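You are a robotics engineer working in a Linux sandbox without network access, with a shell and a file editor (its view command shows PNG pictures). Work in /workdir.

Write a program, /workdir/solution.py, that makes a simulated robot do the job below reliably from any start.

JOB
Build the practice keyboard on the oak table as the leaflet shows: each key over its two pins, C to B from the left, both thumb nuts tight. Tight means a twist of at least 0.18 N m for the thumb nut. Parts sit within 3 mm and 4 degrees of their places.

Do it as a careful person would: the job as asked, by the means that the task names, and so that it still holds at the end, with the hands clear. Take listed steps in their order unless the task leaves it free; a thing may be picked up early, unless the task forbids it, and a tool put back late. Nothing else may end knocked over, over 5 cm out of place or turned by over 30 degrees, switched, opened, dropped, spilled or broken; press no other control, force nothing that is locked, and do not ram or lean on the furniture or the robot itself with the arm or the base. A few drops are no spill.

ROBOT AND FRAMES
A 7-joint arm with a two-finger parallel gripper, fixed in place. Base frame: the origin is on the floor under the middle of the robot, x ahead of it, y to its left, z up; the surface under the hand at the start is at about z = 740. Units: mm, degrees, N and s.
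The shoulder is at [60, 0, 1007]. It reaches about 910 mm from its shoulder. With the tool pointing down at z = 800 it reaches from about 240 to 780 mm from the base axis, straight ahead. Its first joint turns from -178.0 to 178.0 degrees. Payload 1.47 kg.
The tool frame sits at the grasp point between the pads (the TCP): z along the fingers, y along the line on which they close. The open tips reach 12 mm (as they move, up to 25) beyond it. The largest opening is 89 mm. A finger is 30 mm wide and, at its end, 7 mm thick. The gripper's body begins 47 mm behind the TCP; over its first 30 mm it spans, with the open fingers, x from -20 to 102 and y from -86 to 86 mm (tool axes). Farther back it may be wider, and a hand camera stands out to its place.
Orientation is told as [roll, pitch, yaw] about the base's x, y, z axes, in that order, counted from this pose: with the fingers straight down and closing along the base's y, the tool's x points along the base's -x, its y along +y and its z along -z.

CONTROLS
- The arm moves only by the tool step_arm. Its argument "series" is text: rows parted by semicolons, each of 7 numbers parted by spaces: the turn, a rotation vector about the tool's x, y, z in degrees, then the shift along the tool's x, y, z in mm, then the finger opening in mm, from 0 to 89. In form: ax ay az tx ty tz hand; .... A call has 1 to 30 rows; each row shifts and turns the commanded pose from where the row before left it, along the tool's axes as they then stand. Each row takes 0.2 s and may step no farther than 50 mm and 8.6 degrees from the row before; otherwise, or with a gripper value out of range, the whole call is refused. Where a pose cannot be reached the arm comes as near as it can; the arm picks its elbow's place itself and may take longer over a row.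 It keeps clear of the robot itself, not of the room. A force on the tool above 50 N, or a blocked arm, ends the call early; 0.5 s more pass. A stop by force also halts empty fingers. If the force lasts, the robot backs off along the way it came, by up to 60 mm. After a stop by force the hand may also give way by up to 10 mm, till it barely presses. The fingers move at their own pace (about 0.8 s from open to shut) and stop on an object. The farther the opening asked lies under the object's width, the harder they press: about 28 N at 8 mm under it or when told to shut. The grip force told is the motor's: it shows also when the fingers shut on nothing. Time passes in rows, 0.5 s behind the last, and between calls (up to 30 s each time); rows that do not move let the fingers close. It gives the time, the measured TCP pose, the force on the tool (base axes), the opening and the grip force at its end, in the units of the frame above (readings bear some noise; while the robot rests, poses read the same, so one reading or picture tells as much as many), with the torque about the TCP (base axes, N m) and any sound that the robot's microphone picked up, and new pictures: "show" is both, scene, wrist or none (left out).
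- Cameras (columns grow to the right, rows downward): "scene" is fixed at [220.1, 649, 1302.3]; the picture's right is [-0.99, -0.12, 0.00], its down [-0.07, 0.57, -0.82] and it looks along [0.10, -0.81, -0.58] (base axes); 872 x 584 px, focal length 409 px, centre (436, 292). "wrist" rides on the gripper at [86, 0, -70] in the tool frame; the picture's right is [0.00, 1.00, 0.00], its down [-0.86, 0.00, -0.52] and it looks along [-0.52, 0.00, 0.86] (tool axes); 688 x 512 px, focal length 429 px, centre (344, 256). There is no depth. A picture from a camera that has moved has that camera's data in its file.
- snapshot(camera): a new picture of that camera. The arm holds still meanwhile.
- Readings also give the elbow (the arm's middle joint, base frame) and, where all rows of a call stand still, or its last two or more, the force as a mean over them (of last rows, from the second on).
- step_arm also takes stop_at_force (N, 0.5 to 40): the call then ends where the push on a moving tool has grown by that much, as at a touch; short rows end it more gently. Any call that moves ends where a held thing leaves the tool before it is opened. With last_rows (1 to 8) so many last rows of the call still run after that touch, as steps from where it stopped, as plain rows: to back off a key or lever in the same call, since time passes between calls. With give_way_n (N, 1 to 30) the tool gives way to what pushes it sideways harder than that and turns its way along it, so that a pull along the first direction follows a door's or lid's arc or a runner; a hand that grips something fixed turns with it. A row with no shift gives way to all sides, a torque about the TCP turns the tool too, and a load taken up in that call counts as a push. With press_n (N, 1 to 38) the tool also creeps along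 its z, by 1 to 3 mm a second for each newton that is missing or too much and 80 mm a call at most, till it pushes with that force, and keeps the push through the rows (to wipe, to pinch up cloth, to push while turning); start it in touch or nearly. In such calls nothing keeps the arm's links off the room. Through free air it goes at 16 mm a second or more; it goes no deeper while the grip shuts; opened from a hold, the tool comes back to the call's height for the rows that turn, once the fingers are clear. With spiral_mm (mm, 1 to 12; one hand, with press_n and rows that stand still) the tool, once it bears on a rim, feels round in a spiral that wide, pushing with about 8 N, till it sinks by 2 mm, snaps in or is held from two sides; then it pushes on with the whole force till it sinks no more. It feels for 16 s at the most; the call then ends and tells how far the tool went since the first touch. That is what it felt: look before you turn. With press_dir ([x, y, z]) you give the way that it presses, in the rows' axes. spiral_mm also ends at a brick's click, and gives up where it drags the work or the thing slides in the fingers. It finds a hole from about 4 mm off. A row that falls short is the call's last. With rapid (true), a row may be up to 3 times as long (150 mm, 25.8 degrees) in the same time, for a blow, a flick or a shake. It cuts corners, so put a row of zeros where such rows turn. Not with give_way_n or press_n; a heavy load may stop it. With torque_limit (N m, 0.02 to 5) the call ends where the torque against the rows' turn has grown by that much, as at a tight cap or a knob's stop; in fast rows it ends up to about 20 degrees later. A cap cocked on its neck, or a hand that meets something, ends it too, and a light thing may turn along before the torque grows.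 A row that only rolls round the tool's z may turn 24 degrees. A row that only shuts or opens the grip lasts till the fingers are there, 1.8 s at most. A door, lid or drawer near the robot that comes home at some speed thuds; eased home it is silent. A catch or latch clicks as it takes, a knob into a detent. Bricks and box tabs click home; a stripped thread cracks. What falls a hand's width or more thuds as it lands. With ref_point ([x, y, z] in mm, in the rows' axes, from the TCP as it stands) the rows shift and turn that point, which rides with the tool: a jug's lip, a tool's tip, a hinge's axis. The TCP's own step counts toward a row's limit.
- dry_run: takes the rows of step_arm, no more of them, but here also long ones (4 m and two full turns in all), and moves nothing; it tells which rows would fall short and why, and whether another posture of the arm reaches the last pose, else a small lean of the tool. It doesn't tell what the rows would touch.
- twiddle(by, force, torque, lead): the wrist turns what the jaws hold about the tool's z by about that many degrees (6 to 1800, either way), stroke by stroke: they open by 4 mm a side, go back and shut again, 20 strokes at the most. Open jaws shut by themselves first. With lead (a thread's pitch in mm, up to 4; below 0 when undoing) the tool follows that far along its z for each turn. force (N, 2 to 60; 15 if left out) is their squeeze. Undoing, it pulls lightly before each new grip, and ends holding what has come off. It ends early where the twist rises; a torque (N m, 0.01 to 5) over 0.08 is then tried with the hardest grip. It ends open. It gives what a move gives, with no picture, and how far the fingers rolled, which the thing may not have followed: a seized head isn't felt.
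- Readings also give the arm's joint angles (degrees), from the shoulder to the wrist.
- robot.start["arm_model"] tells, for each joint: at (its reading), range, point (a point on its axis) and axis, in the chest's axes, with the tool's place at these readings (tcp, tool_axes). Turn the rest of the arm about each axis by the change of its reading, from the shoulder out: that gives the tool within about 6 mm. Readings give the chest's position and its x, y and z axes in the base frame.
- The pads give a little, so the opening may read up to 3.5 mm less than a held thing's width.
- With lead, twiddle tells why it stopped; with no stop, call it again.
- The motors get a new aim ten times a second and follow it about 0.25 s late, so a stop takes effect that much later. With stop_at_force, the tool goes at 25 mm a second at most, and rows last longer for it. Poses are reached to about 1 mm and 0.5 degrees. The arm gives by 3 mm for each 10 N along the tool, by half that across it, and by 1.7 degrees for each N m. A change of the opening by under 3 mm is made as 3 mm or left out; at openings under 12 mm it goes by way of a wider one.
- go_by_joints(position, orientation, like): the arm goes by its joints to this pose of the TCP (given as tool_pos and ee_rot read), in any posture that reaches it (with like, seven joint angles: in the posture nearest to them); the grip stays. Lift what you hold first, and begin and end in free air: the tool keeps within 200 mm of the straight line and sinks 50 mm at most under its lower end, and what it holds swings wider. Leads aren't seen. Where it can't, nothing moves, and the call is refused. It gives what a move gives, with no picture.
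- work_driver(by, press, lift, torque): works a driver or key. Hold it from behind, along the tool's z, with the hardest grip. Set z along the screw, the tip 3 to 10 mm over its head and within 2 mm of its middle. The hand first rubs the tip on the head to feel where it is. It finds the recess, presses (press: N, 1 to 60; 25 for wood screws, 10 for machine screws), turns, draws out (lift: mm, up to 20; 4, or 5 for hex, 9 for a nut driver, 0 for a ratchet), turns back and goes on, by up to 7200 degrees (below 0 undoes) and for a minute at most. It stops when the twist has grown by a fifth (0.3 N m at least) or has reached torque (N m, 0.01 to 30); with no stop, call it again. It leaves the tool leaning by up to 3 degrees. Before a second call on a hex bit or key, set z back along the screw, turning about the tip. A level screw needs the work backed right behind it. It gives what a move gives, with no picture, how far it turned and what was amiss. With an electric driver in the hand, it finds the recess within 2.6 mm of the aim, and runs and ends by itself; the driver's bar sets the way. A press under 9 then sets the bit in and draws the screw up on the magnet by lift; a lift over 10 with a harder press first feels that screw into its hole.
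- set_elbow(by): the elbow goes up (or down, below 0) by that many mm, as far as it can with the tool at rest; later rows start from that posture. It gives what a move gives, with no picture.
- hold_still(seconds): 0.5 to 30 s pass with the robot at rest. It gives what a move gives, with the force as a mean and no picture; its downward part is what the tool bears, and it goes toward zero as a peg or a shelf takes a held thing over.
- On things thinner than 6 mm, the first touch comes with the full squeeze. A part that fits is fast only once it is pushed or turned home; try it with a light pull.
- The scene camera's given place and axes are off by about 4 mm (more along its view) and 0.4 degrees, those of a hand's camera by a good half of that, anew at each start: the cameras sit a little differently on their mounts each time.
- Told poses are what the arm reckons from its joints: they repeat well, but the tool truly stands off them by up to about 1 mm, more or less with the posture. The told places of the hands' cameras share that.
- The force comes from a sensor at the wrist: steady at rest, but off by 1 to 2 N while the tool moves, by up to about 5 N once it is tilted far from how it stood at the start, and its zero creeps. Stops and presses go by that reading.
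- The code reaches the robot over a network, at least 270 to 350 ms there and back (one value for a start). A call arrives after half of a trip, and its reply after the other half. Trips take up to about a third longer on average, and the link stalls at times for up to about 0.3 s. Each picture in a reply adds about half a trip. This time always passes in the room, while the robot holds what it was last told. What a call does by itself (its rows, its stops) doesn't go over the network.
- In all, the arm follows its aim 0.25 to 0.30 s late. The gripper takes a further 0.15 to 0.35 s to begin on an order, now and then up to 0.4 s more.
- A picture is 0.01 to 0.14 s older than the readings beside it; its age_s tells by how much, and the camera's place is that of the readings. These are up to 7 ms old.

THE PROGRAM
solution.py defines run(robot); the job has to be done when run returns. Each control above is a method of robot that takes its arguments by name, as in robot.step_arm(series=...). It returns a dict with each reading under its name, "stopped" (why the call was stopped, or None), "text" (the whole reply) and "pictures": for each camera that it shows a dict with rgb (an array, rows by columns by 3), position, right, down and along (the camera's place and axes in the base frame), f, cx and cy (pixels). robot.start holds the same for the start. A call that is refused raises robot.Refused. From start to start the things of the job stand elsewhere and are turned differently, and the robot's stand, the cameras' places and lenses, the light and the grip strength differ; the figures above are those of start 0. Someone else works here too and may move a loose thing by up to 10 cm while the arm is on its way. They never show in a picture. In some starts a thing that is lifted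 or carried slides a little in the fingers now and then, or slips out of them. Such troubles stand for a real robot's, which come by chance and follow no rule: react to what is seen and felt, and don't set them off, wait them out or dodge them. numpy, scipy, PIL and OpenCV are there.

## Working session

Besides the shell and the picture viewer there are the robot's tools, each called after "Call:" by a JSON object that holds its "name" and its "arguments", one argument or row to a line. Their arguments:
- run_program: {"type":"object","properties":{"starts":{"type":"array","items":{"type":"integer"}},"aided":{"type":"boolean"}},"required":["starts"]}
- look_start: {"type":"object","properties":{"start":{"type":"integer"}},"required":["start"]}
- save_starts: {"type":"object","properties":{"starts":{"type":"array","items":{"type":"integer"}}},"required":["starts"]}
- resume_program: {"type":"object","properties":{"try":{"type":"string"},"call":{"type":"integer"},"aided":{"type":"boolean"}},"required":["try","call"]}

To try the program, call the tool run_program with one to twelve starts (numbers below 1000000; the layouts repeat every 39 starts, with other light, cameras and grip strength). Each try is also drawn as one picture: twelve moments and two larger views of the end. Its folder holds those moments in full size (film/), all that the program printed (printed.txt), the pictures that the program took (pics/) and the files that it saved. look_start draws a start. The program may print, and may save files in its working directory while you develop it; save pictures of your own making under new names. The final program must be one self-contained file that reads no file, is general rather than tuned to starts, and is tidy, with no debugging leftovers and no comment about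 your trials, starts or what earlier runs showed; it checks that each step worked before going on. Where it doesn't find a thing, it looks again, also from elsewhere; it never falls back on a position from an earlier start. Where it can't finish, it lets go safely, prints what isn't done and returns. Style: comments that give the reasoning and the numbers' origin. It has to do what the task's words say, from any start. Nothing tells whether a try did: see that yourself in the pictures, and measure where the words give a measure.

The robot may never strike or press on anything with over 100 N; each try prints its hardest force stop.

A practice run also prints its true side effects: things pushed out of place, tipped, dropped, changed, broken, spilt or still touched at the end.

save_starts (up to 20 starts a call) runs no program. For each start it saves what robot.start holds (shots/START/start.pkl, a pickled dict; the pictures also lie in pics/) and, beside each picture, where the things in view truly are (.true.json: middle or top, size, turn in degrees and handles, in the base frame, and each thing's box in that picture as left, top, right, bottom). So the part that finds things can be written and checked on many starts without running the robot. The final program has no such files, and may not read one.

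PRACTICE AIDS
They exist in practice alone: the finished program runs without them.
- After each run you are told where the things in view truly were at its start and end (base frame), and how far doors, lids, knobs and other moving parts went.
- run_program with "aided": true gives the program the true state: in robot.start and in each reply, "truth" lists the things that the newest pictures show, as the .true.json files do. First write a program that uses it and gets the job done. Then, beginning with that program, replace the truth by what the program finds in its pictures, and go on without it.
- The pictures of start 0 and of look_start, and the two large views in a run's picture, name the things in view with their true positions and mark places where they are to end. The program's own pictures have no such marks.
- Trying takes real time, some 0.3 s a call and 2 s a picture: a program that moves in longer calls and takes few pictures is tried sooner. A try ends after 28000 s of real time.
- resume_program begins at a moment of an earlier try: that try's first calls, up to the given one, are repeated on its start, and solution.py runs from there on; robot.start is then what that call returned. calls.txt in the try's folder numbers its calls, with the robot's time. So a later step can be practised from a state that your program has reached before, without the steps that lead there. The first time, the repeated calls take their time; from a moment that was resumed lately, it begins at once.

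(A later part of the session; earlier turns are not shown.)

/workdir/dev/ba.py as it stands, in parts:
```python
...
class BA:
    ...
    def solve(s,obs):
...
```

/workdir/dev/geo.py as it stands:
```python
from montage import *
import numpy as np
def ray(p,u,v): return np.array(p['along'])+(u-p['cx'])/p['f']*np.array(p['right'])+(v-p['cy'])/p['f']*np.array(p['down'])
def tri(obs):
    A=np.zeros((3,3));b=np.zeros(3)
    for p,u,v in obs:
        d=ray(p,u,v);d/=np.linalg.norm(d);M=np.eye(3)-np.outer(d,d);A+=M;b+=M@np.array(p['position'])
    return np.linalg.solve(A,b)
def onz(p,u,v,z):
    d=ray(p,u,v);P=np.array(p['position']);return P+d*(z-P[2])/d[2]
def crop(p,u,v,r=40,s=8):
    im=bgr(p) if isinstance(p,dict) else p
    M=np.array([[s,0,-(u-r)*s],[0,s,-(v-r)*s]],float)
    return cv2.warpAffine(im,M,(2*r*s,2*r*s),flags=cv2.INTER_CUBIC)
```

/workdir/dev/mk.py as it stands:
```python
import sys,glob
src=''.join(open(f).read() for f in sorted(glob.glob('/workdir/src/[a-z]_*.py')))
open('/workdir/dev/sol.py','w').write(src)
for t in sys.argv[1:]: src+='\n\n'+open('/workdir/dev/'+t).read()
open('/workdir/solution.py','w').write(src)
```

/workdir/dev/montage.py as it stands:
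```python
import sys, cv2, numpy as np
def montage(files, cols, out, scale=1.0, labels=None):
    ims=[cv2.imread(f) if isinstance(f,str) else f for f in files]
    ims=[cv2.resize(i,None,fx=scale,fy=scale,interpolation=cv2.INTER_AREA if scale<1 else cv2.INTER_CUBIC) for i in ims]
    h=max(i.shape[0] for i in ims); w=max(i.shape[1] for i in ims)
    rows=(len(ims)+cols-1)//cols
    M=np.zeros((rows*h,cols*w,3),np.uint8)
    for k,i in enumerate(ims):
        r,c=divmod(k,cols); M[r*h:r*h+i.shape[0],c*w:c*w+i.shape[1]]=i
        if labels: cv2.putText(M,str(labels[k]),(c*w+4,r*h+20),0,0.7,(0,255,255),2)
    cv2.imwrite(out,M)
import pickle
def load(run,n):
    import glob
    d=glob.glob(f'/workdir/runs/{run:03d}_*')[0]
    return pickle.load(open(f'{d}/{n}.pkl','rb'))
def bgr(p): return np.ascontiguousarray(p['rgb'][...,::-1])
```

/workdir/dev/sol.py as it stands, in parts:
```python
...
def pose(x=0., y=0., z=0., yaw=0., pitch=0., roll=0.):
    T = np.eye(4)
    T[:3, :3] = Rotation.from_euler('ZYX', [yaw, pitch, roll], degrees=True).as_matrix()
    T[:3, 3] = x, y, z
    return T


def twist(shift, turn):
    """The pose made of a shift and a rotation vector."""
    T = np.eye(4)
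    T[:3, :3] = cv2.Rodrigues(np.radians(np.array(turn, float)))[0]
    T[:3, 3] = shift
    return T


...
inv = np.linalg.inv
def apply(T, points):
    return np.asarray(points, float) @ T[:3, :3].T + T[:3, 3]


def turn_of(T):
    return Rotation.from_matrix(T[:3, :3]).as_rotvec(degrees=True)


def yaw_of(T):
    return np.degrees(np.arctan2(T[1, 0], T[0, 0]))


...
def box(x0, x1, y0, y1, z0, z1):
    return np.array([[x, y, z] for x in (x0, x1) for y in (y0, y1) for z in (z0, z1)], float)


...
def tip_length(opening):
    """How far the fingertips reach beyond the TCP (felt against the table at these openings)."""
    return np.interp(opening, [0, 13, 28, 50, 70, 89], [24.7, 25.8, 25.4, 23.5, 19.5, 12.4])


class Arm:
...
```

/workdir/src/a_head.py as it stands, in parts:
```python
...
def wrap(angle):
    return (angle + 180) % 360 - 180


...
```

View /workdir/view/m1.png

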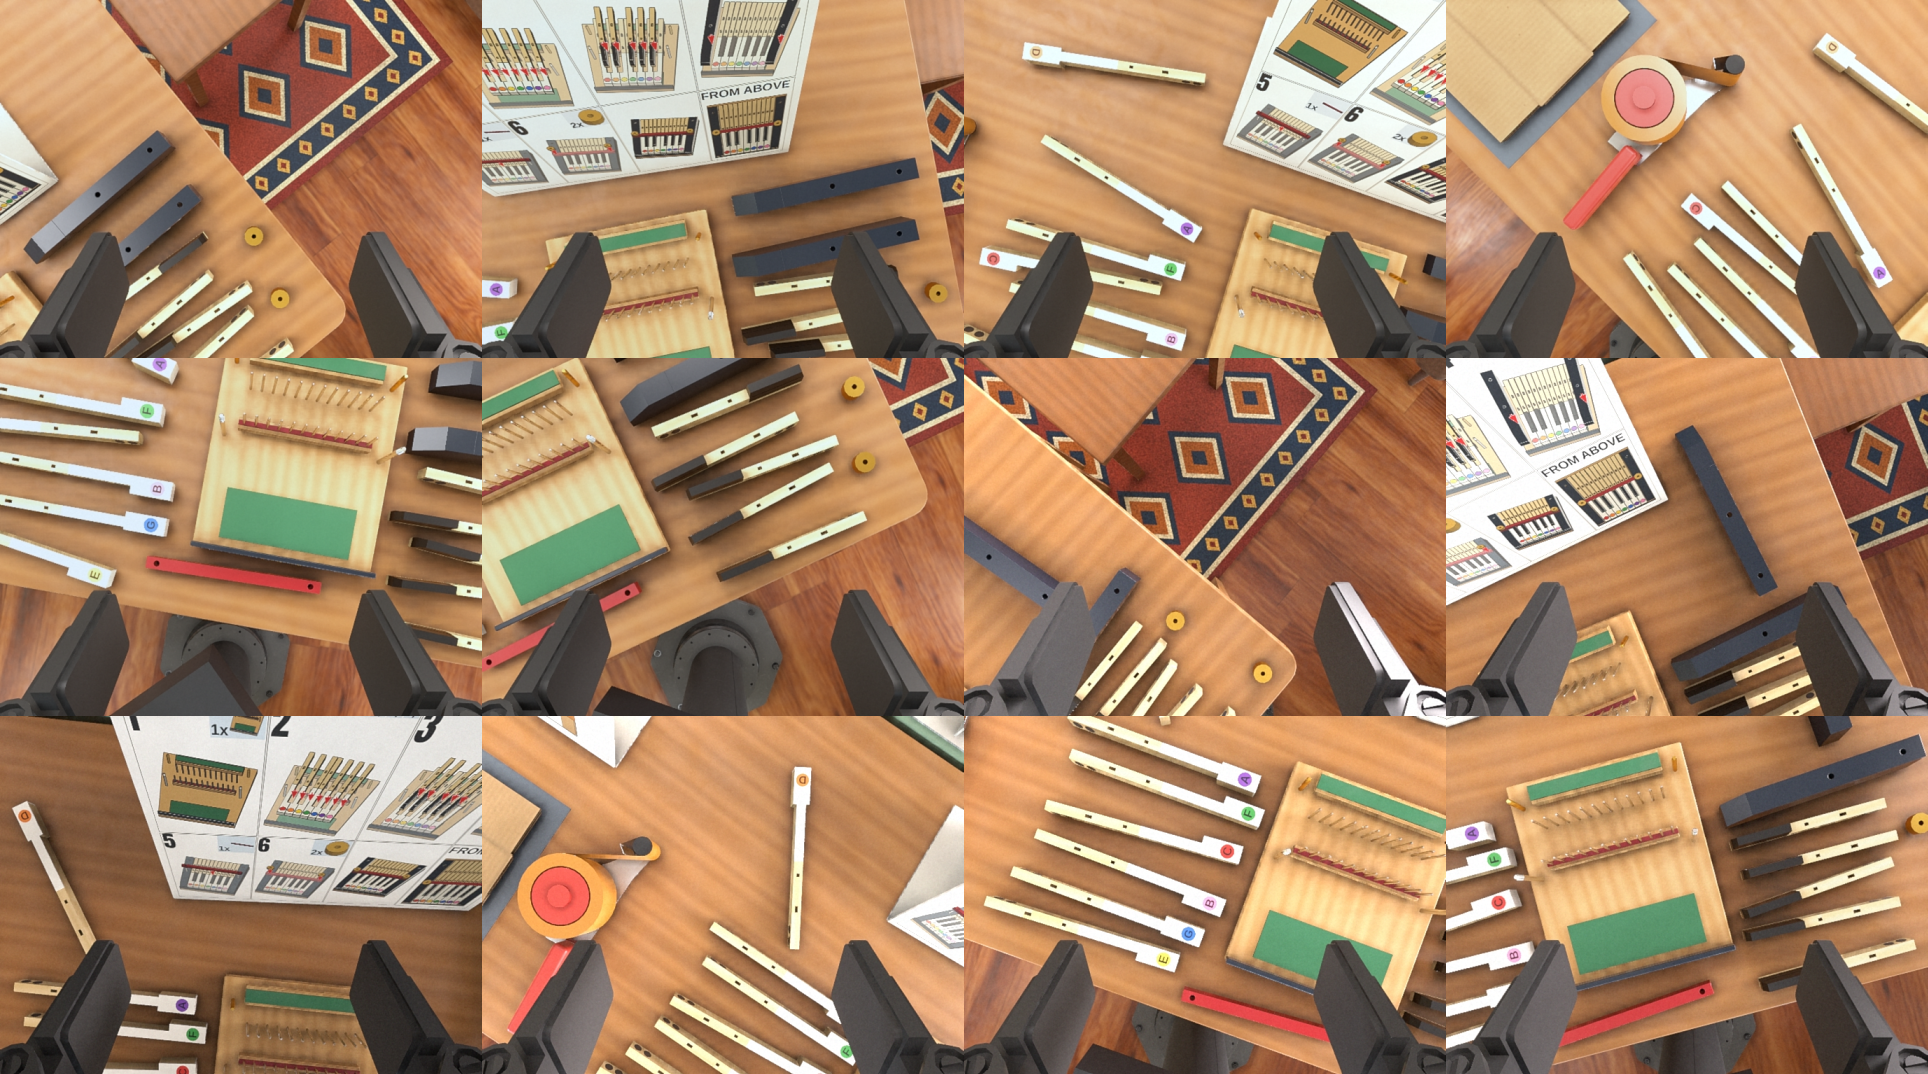

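View /workdir/view/m2.png

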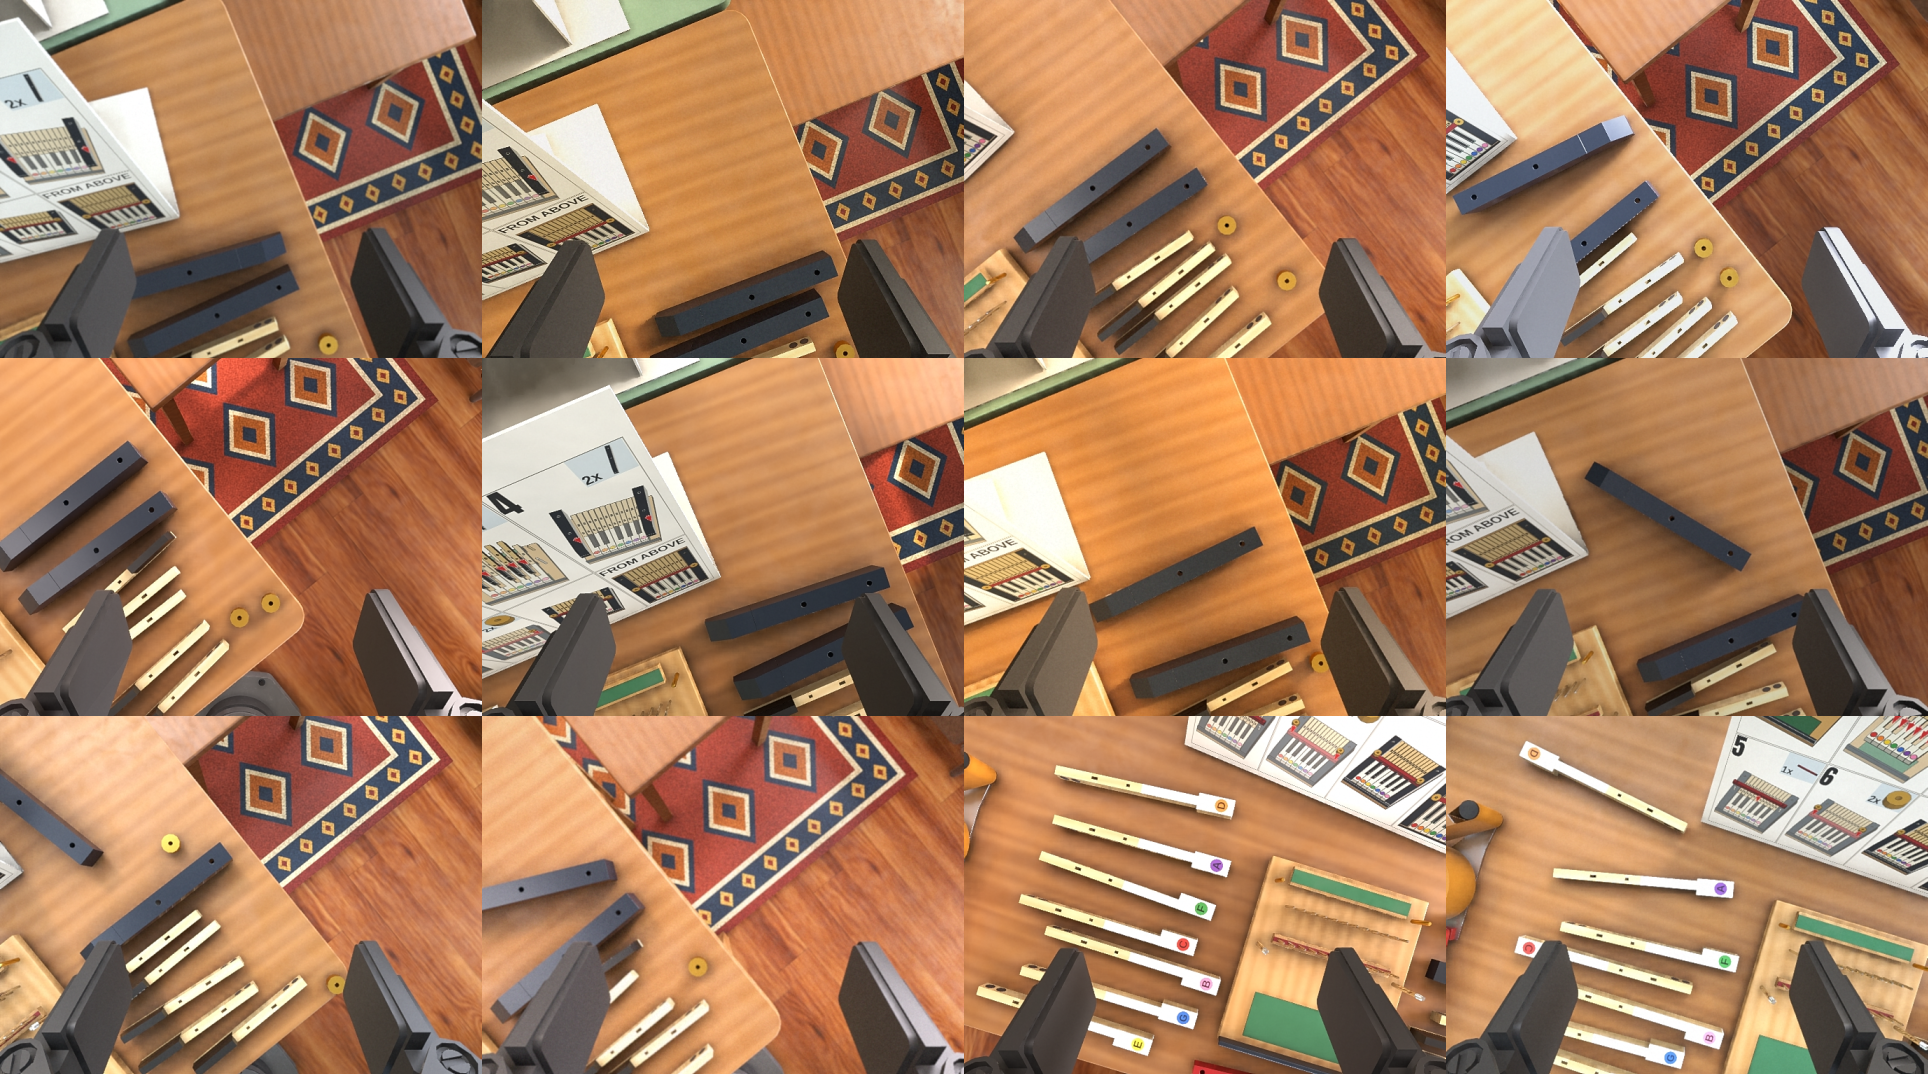

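```bash
cd /workdir/dev; cat > data.py <<'EOF'
import glob,json,pickle,cv2,numpy as np
def pic(f):
    d=json.load(open(f[:-4]+'.json'));d={k:np.array(v) if isinstance(v,list) else v for k,v in d.items()};d['rgb']=cv2.imread(f)[...,::-1].copy();return d
def pics(run,s): return [pic(f) for f in sorted(glob.glob(f'/workdir/runs/{run:03d}_start{s}/pics/*wrist.png'))[1:]]
def truth(s):
    out=[]
    for f in glob.glob(f'/workdir/shots/{s%39}/pics/*.true.json'):
        for t in json.load(open(f))['things']:
            if not any(t['centre']==o['centre'] for o in out): out.append(t)
    return out
S7=[1,3,6,9,12,14,17,19,24,30,33,36]
EOF
python -c "
from data import *
from geo import *
ims=[];lab=[]
for s in S7:
  P=pics(7,s);best=max(P[:6],key=lambda p:((p['rgb'].min(2)>150)&(np.ptp(p['rgb'],axis=2)<35))[:330].sum());ims.append(bgr(best));lab.append(s)
montage(ims,4,'../view/m1.png',.7,lab)
"
```

```text
(no output)
```

View /workdir/view/m1.png

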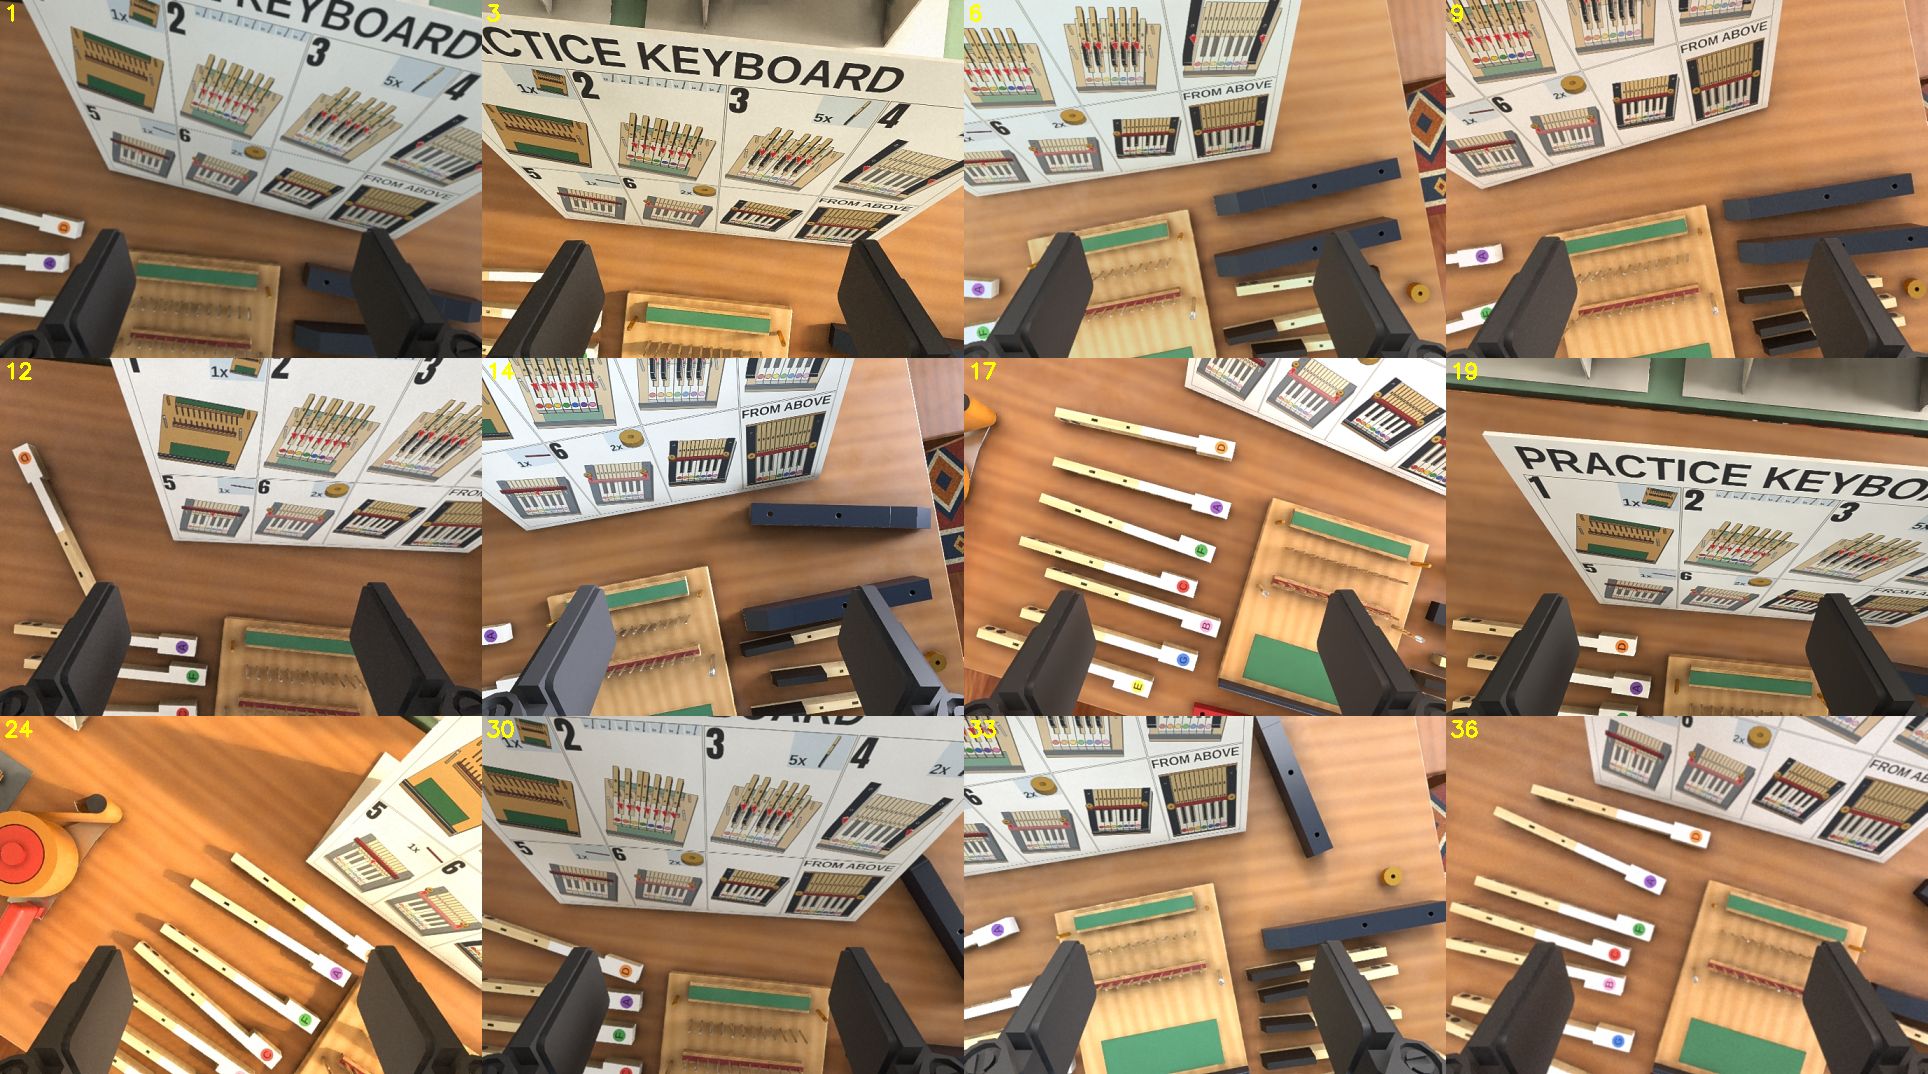

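```bash
cd /workdir/src && cat > b_things.py <<'EOF'
# ---------------------------------------------------------------- the things
# All sizes were triangulated from hand-camera pictures of the kit.

TABLE = 740.
KEY_SEAT, KEY_TOP = 768., 786.   # a key's underside and top when it rests on the felts
PIN_TOP, STUD_TOP = 795.5, 814.
STUD_X, STUD_Y = -14., 98.

# An octave is 164 wide.  As on a piano, C to E share their 3/7 of it among five tails, F to B the rest among seven.
HEAD_PITCH = 164 / 7
SLOTS = ([82 - (k + .5) * 3 * HEAD_PITCH / 5 for k in range(5)]
         + [82 - 3 * HEAD_PITCH - (k + .5) * 4 * HEAD_PITCH / 7 for k in range(7)])
SHARP_SLOTS = (1, 3, 6, 8, 10)
# Each white key: its slot and the hue of its dot.
WHITES = {'C': (0, 3), 'D': (2, 28), 'E': (4, 52), 'F': (5, 120), 'G': (7, 215), 'A': (9, 280), 'B': (11, 338)}

RED, GREEN, BLUE, GREY = np.array([[1., 0, 0], [0, 1, 0], [0, 0, 1], [.4, .4, .2]])
ANY = np.zeros(3)


def oblong(x, length, width, z):
    return np.array([[x + a * length / 2, b * width / 2, z] for a, b in ((-1, -1), (1, -1), (1, 1), (-1, 1))])


def circle(x, r, z, n=12):
    a = np.arange(n) * 2 * np.pi / n
    return np.c_[x + r * np.cos(a), r * np.sin(a), np.full(n, z)]


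class Shape:
    """What a thing looks like: convex solids, and flat patches on its faces.

    Each comes with a tone, the mix of colours that is stronger inside its outline than outside (ANY: unknown).
    """

    def __init__(self, name, kind, solids, patches, width=0., height=0., holes=()):
        self.name, self.kind, self.solids, self.patches = name, kind, solids, patches
        self.width, self.height, self.holes = width, height, holes
        corners = np.vstack([points for points, _ in solids])
        self.front, self.back = corners[:, 0].min(), corners[:, 0].max()
        self.middle = np.array([(self.front + self.back) / 2, 0, height / 2])


KEY_HOLES = [(oblong(0, 5, 3.7, 18), -GREY), (oblong(47, 8.6, 3.7, 18), -GREY)]


def white_key(name):
    shift = 82 - (list(WHITES).index(name) + .5) * HEAD_PITCH - SLOTS[WHITES[name][0]]
    solids = [(box(-100, 102, -6.2, 6.2, 0, 18), ANY), (box(-148.5, -98, shift - 11.25, shift + 11.25, 0, 18), ANY)]
    shape = Shape(name + ' key', 'white', solids, KEY_HOLES, 12.4, 18, (0, 47))
    shape.hue, shape.dot = WHITES[name][1], circle(-131, 7, 18) + [0, shift, 0]
    return shape


WHITE_KEYS = {name: white_key(name) for name in WHITES}
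SHARP = Shape('sharp', 'sharp',
              [(box(-26, 102, -6.2, 6.2, 0, 18), ANY),
               (np.vstack([box(-96, -24, -6.2, 6.2, 0, 18), box(-90.5, -24, -5, 5, 18, 30)]), ANY)],
              KEY_HOLES, 12.4, 30, (0, 47))
BLOCK = Shape('end block', 'block',
              [(np.vstack([box(-104, 115.5, -14, 14, 0, 32), box(-134.5, -104, -14, 14, 0, 14.5)]), ANY)],
              [(circle(x, 3.75, 32), -GREY) for x in (0, 91)], 28, 32, (0, 91))
RAIL = Shape('key rail', 'rail', [(box(-111, 111, -7.5, 7.5, 0, 14), ANY)],
             [(circle(x, 3.75, 14), -RED) for x in (-98, 98)], 15, 14, (-98, 98))
NUT = Shape('thumb nut', 'nut', [(np.vstack([circle(0, 13, 0), circle(0, 13, 14)]), ANY)],
            [(circle(0, 3.2, 14), -RED)], 26, 14, (0,))
# The frame is known by its three felts; its origin is on the floor under the middle of the balance pins.
FRAME = Shape('frame', 'frame',
              [(box(-141, -78.3, -82, 82, 756.4, 758.4), -RED), (box(80, 98, -82, 82, 767.2, 768.5), -RED),
               (box(-3, 3, -82, 82, 767.1, 768.5), -GREEN)], [])


EOF
cat > d_vision.py <<'EOF'
# ---------------------------------------------------------------- seeing

def sample(image, uv):
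    """Colours at pixel positions of any array shape (pixel centres lie at +0.5)."""
    flat = (uv.reshape(-1, 2) - .5).astype(np.float32)
    padded = np.pad(flat, ((0, -len(flat) % 512), (0, 0))).reshape(-1, 512, 2)
    out = cv2.remap(image, padded, None, cv2.INTER_LINEAR, borderMode=cv2.BORDER_REPLICATE)
    return out.reshape(-1, *image.shape[2:])[:len(flat)].reshape(*uv.shape[:-1], *image.shape[2:])


def camera_pose(picture):
    u, _, v = np.linalg.svd(np.array([picture['right'], picture['down'], picture['along']]).T)
    T = np.eye(4)
    T[:3, :3], T[:3, 3] = u @ v, picture['position']
    return T


class Camera:
    """The hand camera's place on the tool: as told, and the correction for how it really sits."""

    def __init__(self, picture, tool):
        self.on_tool = inv(tool) @ camera_pose(picture)
        self.correction = np.eye(4)


class View:
    def __init__(self, picture, opening, camera):
        self.image = picture['rgb'].astype(np.float32)
        self.f, self.centre = picture['f'], np.array([picture['cx'], picture['cy']])
        self.camera, self.told = camera, camera_pose(picture)
        self.tool = self.told @ inv(camera.on_tool)
        self.clear = np.zeros(self.image.shape[:2], np.uint8)
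        self.clear[3:-3, 3:-3] = 1
        # Each finger hides the outline of a pad that widens into a knuckle.
        tip, inner = tip_length(opening), opening / 2
        for side in (-1, 1):
            for thick, start, end, half in ((8, 1, -24, 16), (14, -19, -46, 16), (60, -46, -62, 20)):
                corners = box(-half, half, side * inner, side * (inner + thick), tip + start, tip + end)
                outline = cv2.convexHull(np.round(self.project(apply(self.tool, corners))).astype(np.int32))
                cv2.fillConvexPoly(self.clear, outline, 0)

    @property
    def eye(self):
        return self.told @ self.camera.correction

    def project(self, points, eye=None):
        eye = self.eye if eye is None else eye
        local = (points - eye[:3, 3]) @ eye[:3, :3]
        return local[..., :2] / np.maximum(local[..., 2:], 1.) * self.f + self.centre

    def on_level(self, uv, z):
        """Where the rays through these pixels meet the height z."""
        eye = self.eye
        rays = np.c_[(uv - self.centre) / self.f, np.ones(len(uv))] @ eye[:3, :3].T
        return eye[:3, 3] + rays * (z - eye[2, 3]) / np.minimum(rays[:, 2:], -.05)

    def sees(self, uv):
        return sample(self.clear, uv) > 0

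    def colours(self, points):
        uv = self.project(points)
        return sample(self.image, uv), self.sees(uv)


def grid(T, xs, ys):
    return apply(T, np.stack(np.broadcast_arrays(xs[:, None], ys[None, :], 0.), -1))


def mosaic(views, points):
    """Mean colour of these points over the views, and whether any view shows them."""
    total, count = 0, 0
    for view in views:
        colour, seen = view.colours(points)
        total, count = total + colour * seen[..., None], count + seen
    return total / np.maximum(count, 1)[..., None], count > 0


def outline(shape, T, view):
    """Points on the edges that the view shows of a shape at T, their outward normals in the picture, and tones."""
    spacing = 6 * np.linalg.norm(apply(T, shape.solids[0][0].mean(0)) - view.eye[:3, 3]) / view.f
    pieces = shape.solids + shape.patches
    flat = [view.project(apply(T, corners)).astype(np.float32) for corners, _ in pieces]
    rings = [cv2.convexHull(uv, returnPoints=False)[:, 0] for uv in flat]
    sides = []
    for uv, ring in zip(flat, rings):
        along = uv[np.roll(ring, -1)] - uv[ring]
        sides.append(np.c_[along[:, 1], -along[:, 0]] / (np.linalg.norm(along, axis=1)[:, None] + 1e-9))
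    points, normals, tones, owner = [], [], [], []
    for k, ((corners, tone), ring) in enumerate(zip(pieces, rings)):
        for a, b, normal in zip(corners[ring], corners[np.roll(ring, -1)], sides[k]):
            # Holes are small but tell the most, so they are sampled more densely.
            n = int(np.ceil(np.linalg.norm(b - a) / spacing * (1 if k < len(shape.solids) else 2)))
            points.append(a + (b - a) * (np.arange(n)[:, None] + 1) / (n + 1))
            normals += [normal] * n
            tones += [tone] * n
            owner += [k] * n
    points, normals, tones, owner = np.vstack(points), np.array(normals), np.array(tones), np.array(owner)
    uv = view.project(apply(T, points))
    keep = view.sees(uv + 3 * normals) & view.sees(uv - 3 * normals)
    for k in range(len(shape.solids)):
        hidden = np.all(((uv[:, None] - flat[k][rings[k]]) * sides[k]).sum(2) < 1.5, axis=1)
        keep &= ~(hidden & (owner != k) & (owner < len(shape.solids)))
    return points[keep], normals[keep], tones[keep], owner[keep]


def find_edges(view, uv, normals, tones, reach):
    """The offset (pixels, outward) and strength of the clearest edge within reach of each point."""
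    steps = np.arange(-reach - 1.5, reach + 1.51, .5)
    across = normals[:, ::-1] * [1, -1]
    line = uv[:, None] + steps[:, None] * normals[:, None]
    profile = sum(sample(view.image, line + k * across[:, None]) for k in (-1, 0, 1)) / 3
    drop, steps = profile[:, :-3] - profile[:, 3:], steps[:-3] + .75
    strength = np.where(tones.any(1)[:, None], np.maximum((drop * tones[:, None]).sum(2), 0),
                        np.linalg.norm(drop, axis=2) / 1.5)
    best = (strength * (1 - .3 * (steps / (reach + 1)) ** 2)).argmax(1)
    peak = strength[np.arange(len(uv)), best]
    weight = np.maximum(strength - peak[:, None] / 2, 0) * (abs(steps - steps[best][:, None]) <= 1.5)
    return (weight * steps).sum(1) / (weight.sum(1) + 1e-9), peak


EDGE = 6.   # grey levels across 1.5 pixels; grain and wood figure stay under it
ON_TABLE = np.array([10, 10, 1e-3, 1e-3, 1e-3, 5])


def fit(shape, T, views, leeway=ON_TABLE, reaches=(3, 1.5), calibrate=False):
    """Move a shape from T till its edges lie on those in the views.

    leeway is how far it is expected to be off (shift and turn in its own axes).  With calibrate, the camera's
    correction is fitted too.  Returns the pose and, for each piece, [edge points in view, those that agree].
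    """
    camera = views[0].camera
    leeway = np.r_[leeway, 5, 5, 5, .5, .5, .5] if calibrate else np.asarray(leeway, float)
    start, mount, x = T, camera.correction, np.zeros(len(leeway))

    def state(x):
        return start @ twist(x[:3], x[3:6]), mount @ twist(x[6:9], x[9:]) if calibrate else mount

    def misses(x):
        T, correction = state(x)
        return np.concatenate([((view.project(apply(T, points), view.told @ correction) - target) * normals).sum(1)
                               for view, points, target, normals in matches])

    tally = np.zeros((len(shape.solids + shape.patches), 2))
    for reach in reaches:
        matches, owners, tally = [], [], tally * 0
        for view in views:
            points, normals, tones, owner = outline(shape, T, view)
            if len(points):
                uv = view.project(apply(T, points))
                offset, strength = find_edges(view, uv, normals, tones, reach)
                clear = strength > EDGE
                matches.append((view, points[clear], (uv + offset[:, None] * normals)[clear], normals[clear]))
                owners += list(owner[clear])
                np.add.at(tally[:, 0], owner, 1)
        if len(owners) < 8:
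            return T, tally
        for scale in (reach, reach / 2, .5):
            miss = misses(x)
            J = np.stack([(misses(x + 1e-3 * unit) - miss) / 1e-3 for unit in np.eye(len(x))], 1)
            weight = 1 / (1 + (miss / scale) ** 2)
            x = x - np.linalg.solve(J.T @ (J * weight[:, None]) + np.diag(1 / leeway ** 2),
                                    J.T @ (weight * miss) + x / leeway ** 2)
        T, camera.correction = state(x)
        np.add.at(tally[:, 1], owners, abs(misses(x)) < 1.2)
    return T, tally


def agreement(tally):
    return tally[:, 1].sum() / max(tally[:, 0].sum(), 1)


def find_frame(views):
    """The frame's pose from its front felt, a green patch of 164 by 63, or None."""
    cell = 2.5
    xs, ys = np.arange(-300, 900, cell), np.arange(-800, 900, cell)
    colour, seen = mosaic(views, grid(pose(z=758), xs, ys))
    green = seen & (colour[..., 1] > 1.15 * colour[..., 0] + 5) & (colour[..., 1] > colour[..., 2] + 5)
    best = (.6, None)
    for contour in cv2.findContours(green.astype(np.uint8), cv2.RETR_EXTERNAL, cv2.CHAIN_APPROX_SIMPLE)[0]:
        corners = cv2.boxPoints(cv2.minAreaRect(contour))[:, ::-1] * cell + [xs[0], ys[0]]
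        short, long = sorted((corners[1] - corners[0], corners[2] - corners[1]), key=np.linalg.norm)
        if abs(np.linalg.norm(long) - 164) < 25 and abs(np.linalg.norm(short) - 63) < 20:
            for way in (short, -short):
                guess = pose(*corners.mean(0), 0, np.degrees(np.arctan2(way[1], way[0]))) @ pose(x=109.6)
                T, tally = fit(FRAME, guess, views, reaches=(10, 5, 3), leeway=[10, 10, 5, 1e-3, 1e-3, 5])
                best = max(best, (agreement(tally) + .3, T), key=lambda pair: pair[0])
    return None if best[1] is None else pose(*best[1][:2, 3], 0, yaw_of(best[1]))


def find_holes(view):
    """Pixels of dark spots that are lighter all round at 5.4 mm: just beyond any hole, just within any part."""
    cell, height, width = .7, *view.clear.shape
    foot = view.eye[:2, 3]
    corners = view.on_level(np.array([[0, 0], [width, 0], [0, height], [width, height]]), 762)[:, :2]
    low, high = np.maximum(corners.min(0), foot - 450), np.minimum(corners.max(0), foot + 450)
    points = grid(pose(z=762), np.arange(low[0], high[0], cell), np.arange(low[1], high[1], cell))
    colour, seen = view.colours(points)
    light = cv2.GaussianBlur(np.log(colour + 12), (0, 0), 1.2)
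    ring = cv2.circle(np.zeros((17, 17), np.uint8), (8, 8), 8, 1)
    depth = (cv2.erode(light, ring) - light).max(2) * cv2.erode(seen.astype(np.uint8), ring)
    found = []
    for i, j in np.argwhere((depth > .15) & (depth == cv2.dilate(depth, np.ones((13, 13))))):
        near = np.s_[max(i - 7, 0):i + 8, max(j - 7, 0):j + 8]
        weight = np.maximum(np.log(colour[near] + 12).mean(2).max() * 0 + depth[near] - .2 * depth[i, j], 0)
        found.append((points[near] * weight[..., None]).sum((0, 1)) / weight.sum())
    return view.project(np.reshape(found, (-1, 3)))


EOF
cd ../dev; python mk.py; cat >> data.py <<'EOF'
from sol import *
def cam_for(s):
    st=pickle.load(open(f'/workdir/shots/{s%39}/start.pkl','rb'))
    class R: start=st
    return Camera(st['pictures']['wrist'],Arm(R).at)
def views(run,s,opening=89):
    c=cam_for(s);return [View(p,opening,c) for p in pics(run,s)]
NAMES={'red':'C','orange':'D','yellow':'E','green':'F','blue':'G','purple':'A','pink':'B'}
def true_parts(s):
    out=[]
    for t in truth(s):
        n=t['name'].split()[0];c=t['centre']
        sh=WHITE_KEYS[NAMES[n]] if n in NAMES else {'sharp':SHARP,'end':BLOCK,'key':RAIL,'thumb':NUT}[n]
        T=pose(c[0],c[1],740,t['yaw']+(0 if sh is RAIL else 90))@pose(-sh.middle[0],-(sh.dot[:,1].mean() if sh.kind=='white' else 0))
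        out.append((sh,T))
    return out
def draw(v,items,sc=1,mask=True):
    im=cv2.resize(v.image[...,::-1].astype(np.uint8),None,fx=sc,fy=sc,interpolation=cv2.INTER_CUBIC)
    if mask: cv2.drawContours(im,cv2.findContours(cv2.resize(v.clear,None,fx=sc,fy=sc,interpolation=0),1,2)[0],-1,(0,255,0),1)
    for sh,T in items:
        p=outline(sh,T,v)[0]
        for a in v.project(apply(T,p)): cv2.circle(im,tuple(np.round((a*sc-.5)*16).astype(int)),16,(255,0,255),-1,cv2.LINE_AA,4)
    return im
EOF
python -c "
from data import *
from montage import *
import time
ims=[]
for s in S7:
  V=views(7,s);t=time.time();F=find_frame(V)
  F2,ta=fit(FRAME,F,V,reaches=(6,3,1.5),calibrate=True);c=V[0].camera.correction
  print(s,F[:2,3].round(1),round(yaw_of(F),2),F2[:2,3].round(1),round(agreement(ta),2),c[:3,3].round(1),turn_of(c).round(2),round(time.time()-t,1))
  if s in (6,14,24):
    for k in (4,8):
      v=V[k];im=draw(v,true_parts(s)+[(FRAME,F2)]);t=time.time()
      for h in find_holes(v): cv2.circle(im,tuple(h.astype(int)),7,(255,255,0),1)
      ims.append(im)
print(time.time()-t)
montage(ims,3,'../view/m1.png',.95)
"
```

```text
1 [520.9 119.1] 0.09 [521.7 121.7] 0.95 [-1.3 -0.3 -5.5] [ 0.16 -0.19  0.12] 0.3
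3 [468.8  71.5] 0.16 [471.3  70.9] 0.96 [ 0.3 -0.9  4.9] [0.23 0.09 0.08] 0.3
6 [425.4 384.3] 45.17 [425.6 382.2] 0.98 [ 1.1 -1.2 -1.5] [-0.35  0.04  0.14] 0.4
9 [460.9 345.4] 44.8 [460.1 348.6] 0.98 [-2.  -2.5  0. ] [-0.12 -0.04 -0.38] 0.3
12 [522.9 -28.9] -0.02 [520.8 -29.3] 0.96 [-0.5  3.2 -3.5] [ 0.13  0.15 -0.05] 0.3
14 [427.2 383.6] 44.94 [425.4 383.6] 0.98 [-1.7  0.6 -0.8] [-0.09  0.08 -0.15] 0.3
17 [495.5 452.8] 44.94 [495.4 453. ] 0.98 [-1.9 -0.5 -1.4] [-0.06  0.19  0.15] 0.3
19 [470.4 -32.2] -0.02 [471.6 -30.2] 0.97 [-1.4 -0.5  1. ] [ 0.08 -0.09 -0.04] 0.3
24 [522.2  69.1] 0.06 [522.6  70.8] 0.95 [-1.2  0.5 -0.4] [ 0.15 -0.08  0.06] 0.3
30 [521.   22.2] 0.13 [521.6  21. ] 0.97 [ 1.3 -1.  -3.2] [-0.08 -0.    0.  ] 0.3
33 [494.2 386.4] 45.08 [495.3 383.1] 0.97 [ 0.3  1.3 -7.1] [-0.    0.36 -0.1 ] 0.3
36 [425.8 454.3] 45.13 [420.9 457.5] 0.98 [-4.5  2.2  2. ] [ 0.25 -0.15 -0.19] 0.4
0.37647533416748047
```

View /workdir/view/m1.png

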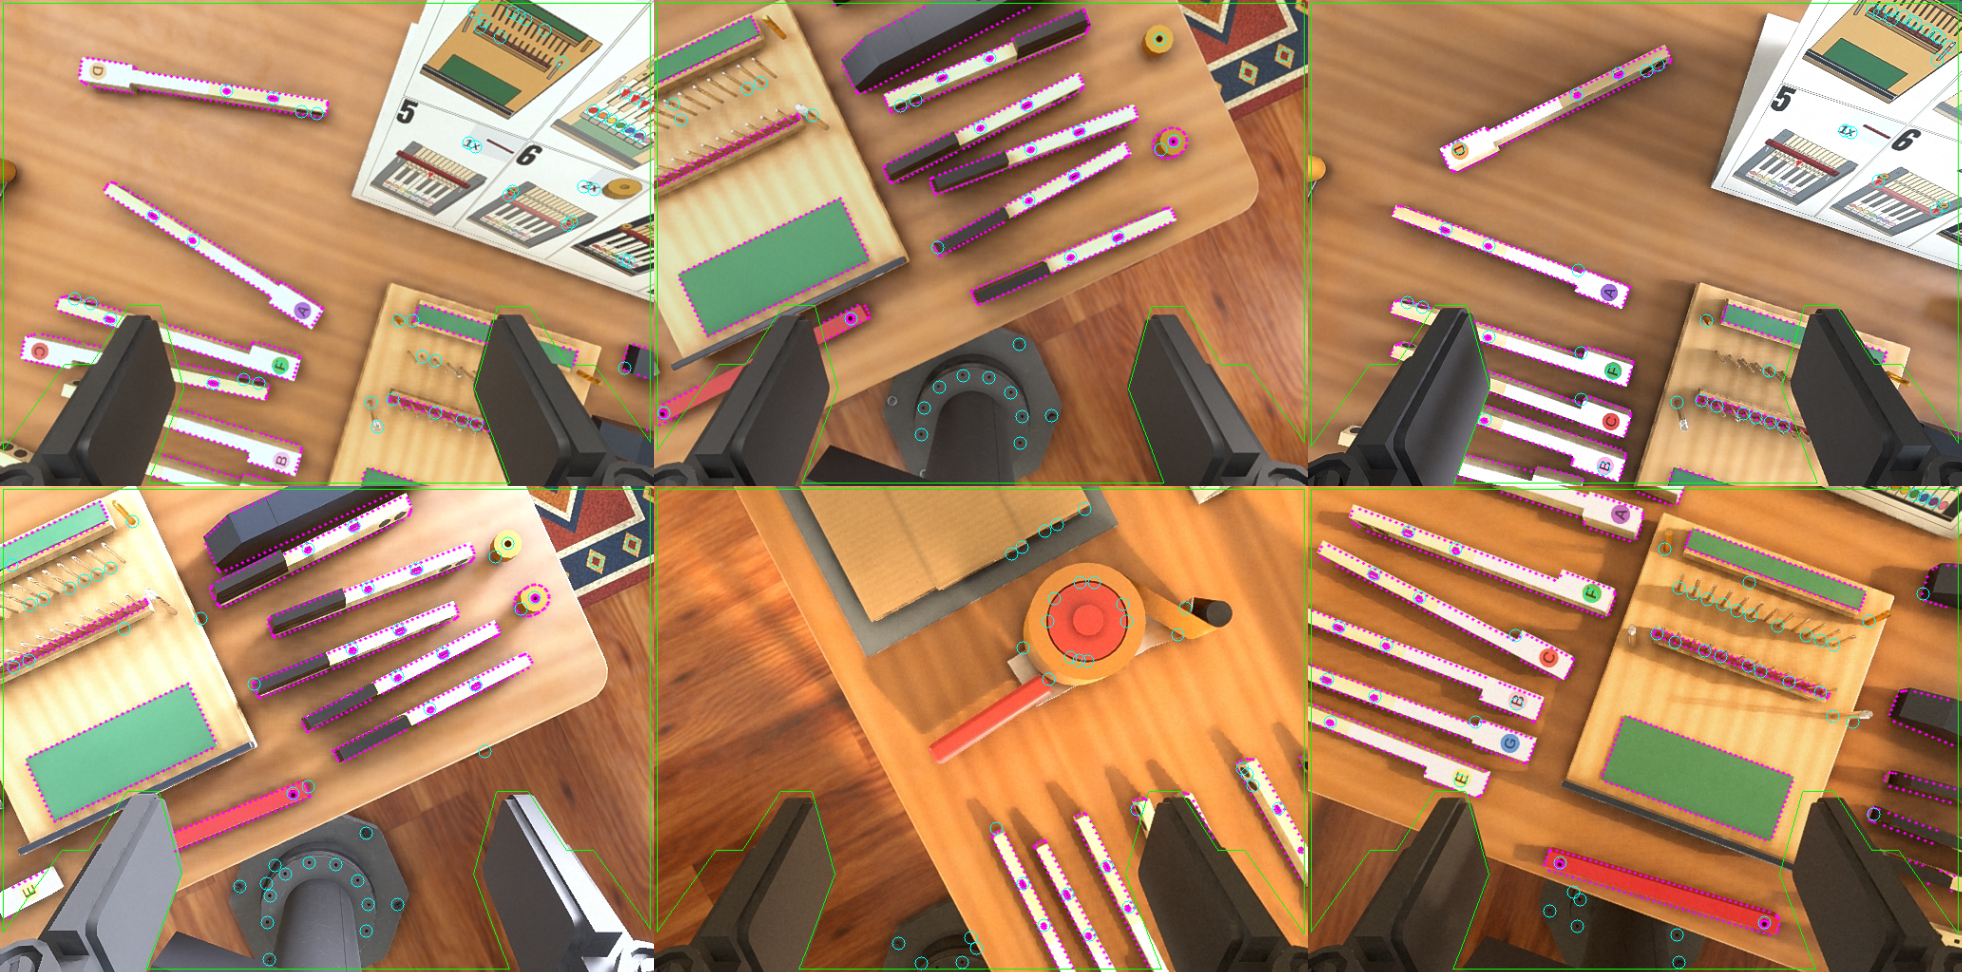

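```bash
cd /workdir/dev; cat > cstat.py <<'EOF'
from data import *
from collections import defaultdict
D=defaultdict(list);ALL={}
for s in S7:
  V=views(7,s);F=find_frame(V);F,_=fit(FRAME,F,V,reaches=(6,3,1.5),calibrate=True);ALL[s]=(V,F)
  for v in V:
    def add(k,T,p):
      c,ok=v.colours(apply(T,p))
      if ok.all(): D[k].append(np.median(c,0))
    L=lambda xs,y,z:np.array([[x,y,z] for x in xs])
    add('table',F,L((-100,-50,0,50),122,740));add('board',F,L((-60,-40,-20),0,756))
    for sh,T in true_parts(s):
      if sh.kind in('white','sharp'): add('tail',T,L((12,23,35,60,75),0,18))
      if sh.kind=='white': add('cover',T,L((-35,-50,-70),0,18));add('dot'+sh.name[0],T,sh.dot)
      if sh.kind=='sharp': add('cap',T,L((-35,-50,-70),0,30))
      if sh.kind=='block': add('block',T,L((-30,20,50,70),0,32))
      if sh.kind=='rail': add('rail',T,L((-30,20,50,70),0,14))
      if sh.kind=='nut': add('nut',T,circle(0,8,14))
for k,c in sorted(D.items()):
  c=np.array(c)+4;pc=lambda a:np.percentile(a,[0,3,50,97,100]).round(2)
  hsv=cv2.cvtColor((c[None]/259).astype(np.float32),cv2.COLOR_RGB2HSV)[0]
  if k[:3]=='dot': print(k,len(c),'hue',pc(wrap(hsv[:,0]-WHITES[k[3]][1])),'sat',pc(hsv[:,1]))
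  else: print(k,len(c),'R',pc(c[:,0]).astype(int),'G/R',pc(c[:,1]/c[:,0]),'B/R',pc(c[:,2]/c[:,0]))
EOF
python cstat.py
```

```text
block 37 R [ 53  54  70 108 115] G/R [0.96 0.97 1.06 1.14 1.17] B/R [0.9  0.91 1.18 1.42 1.47]
board 31 R [204 211 252 259 259] G/R [0.75 0.76 0.83 1.   1.  ] B/R [0.43 0.44 0.58 0.78 0.83]
cap 110 R [ 46  51  75 126 146] G/R [0.83 0.87 0.95 1.01 1.02] B/R [0.67 0.72 0.92 1.06 1.08]
cover 218 R [200 219 258 259 259] G/R [0.95 0.96 1.   1.07 1.07] B/R [0.88 0.9  1.   1.1  1.13]
dotA 32 hue [-11.76 -11.37  -1.67  32.39  34.34] sat [0.08 0.08 0.42 0.5  0.52]
dotB 32 hue [-83.63 -78.61 -20.08  19.3   20.03] sat [0.01 0.01 0.19 0.29 0.41]
dotC 35 hue [-2.66 -2.54  0.42  7.09  7.67] sat [0.18 0.2  0.59 0.69 0.7 ]
dotD 22 hue [-5.17 -3.91  1.35 18.3  19.09] sat [0.03 0.16 0.56 0.71 0.72]
dotE 27 hue [-4.79 -4.71  7.19 24.07 24.49] sat [0.18 0.2  0.45 0.73 0.76]
dotF 36 hue [-20.44 -18.99  -1.17  10.26  10.42] sat [0.08 0.1  0.43 0.54 0.55]
dotG 26 hue [-9.19 -8.41  0.13  4.76  6.31] sat [0.14 0.17 0.5  0.6  0.63]
nut 23 R [162 182 224 258 259] G/R [0.7  0.72 0.79 0.9  0.95] B/R [0.23 0.26 0.33 0.5  0.54]
rail 17 R [166 168 227 258 258] G/R [0.26 0.26 0.31 0.36 0.39] B/R [0.22 0.23 0.33 0.38 0.39]
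table 18 R [101 105 149 202 213] G/R [0.61 0.64 0.7  0.77 0.79] B/R [0.32 0.36 0.48 0.55 0.55]
tail 287 R [200 210 257 259 259] G/R [0.83 0.85 0.99 1.07 1.07] B/R [0.54 0.6  0.79 1.02 1.04]
```

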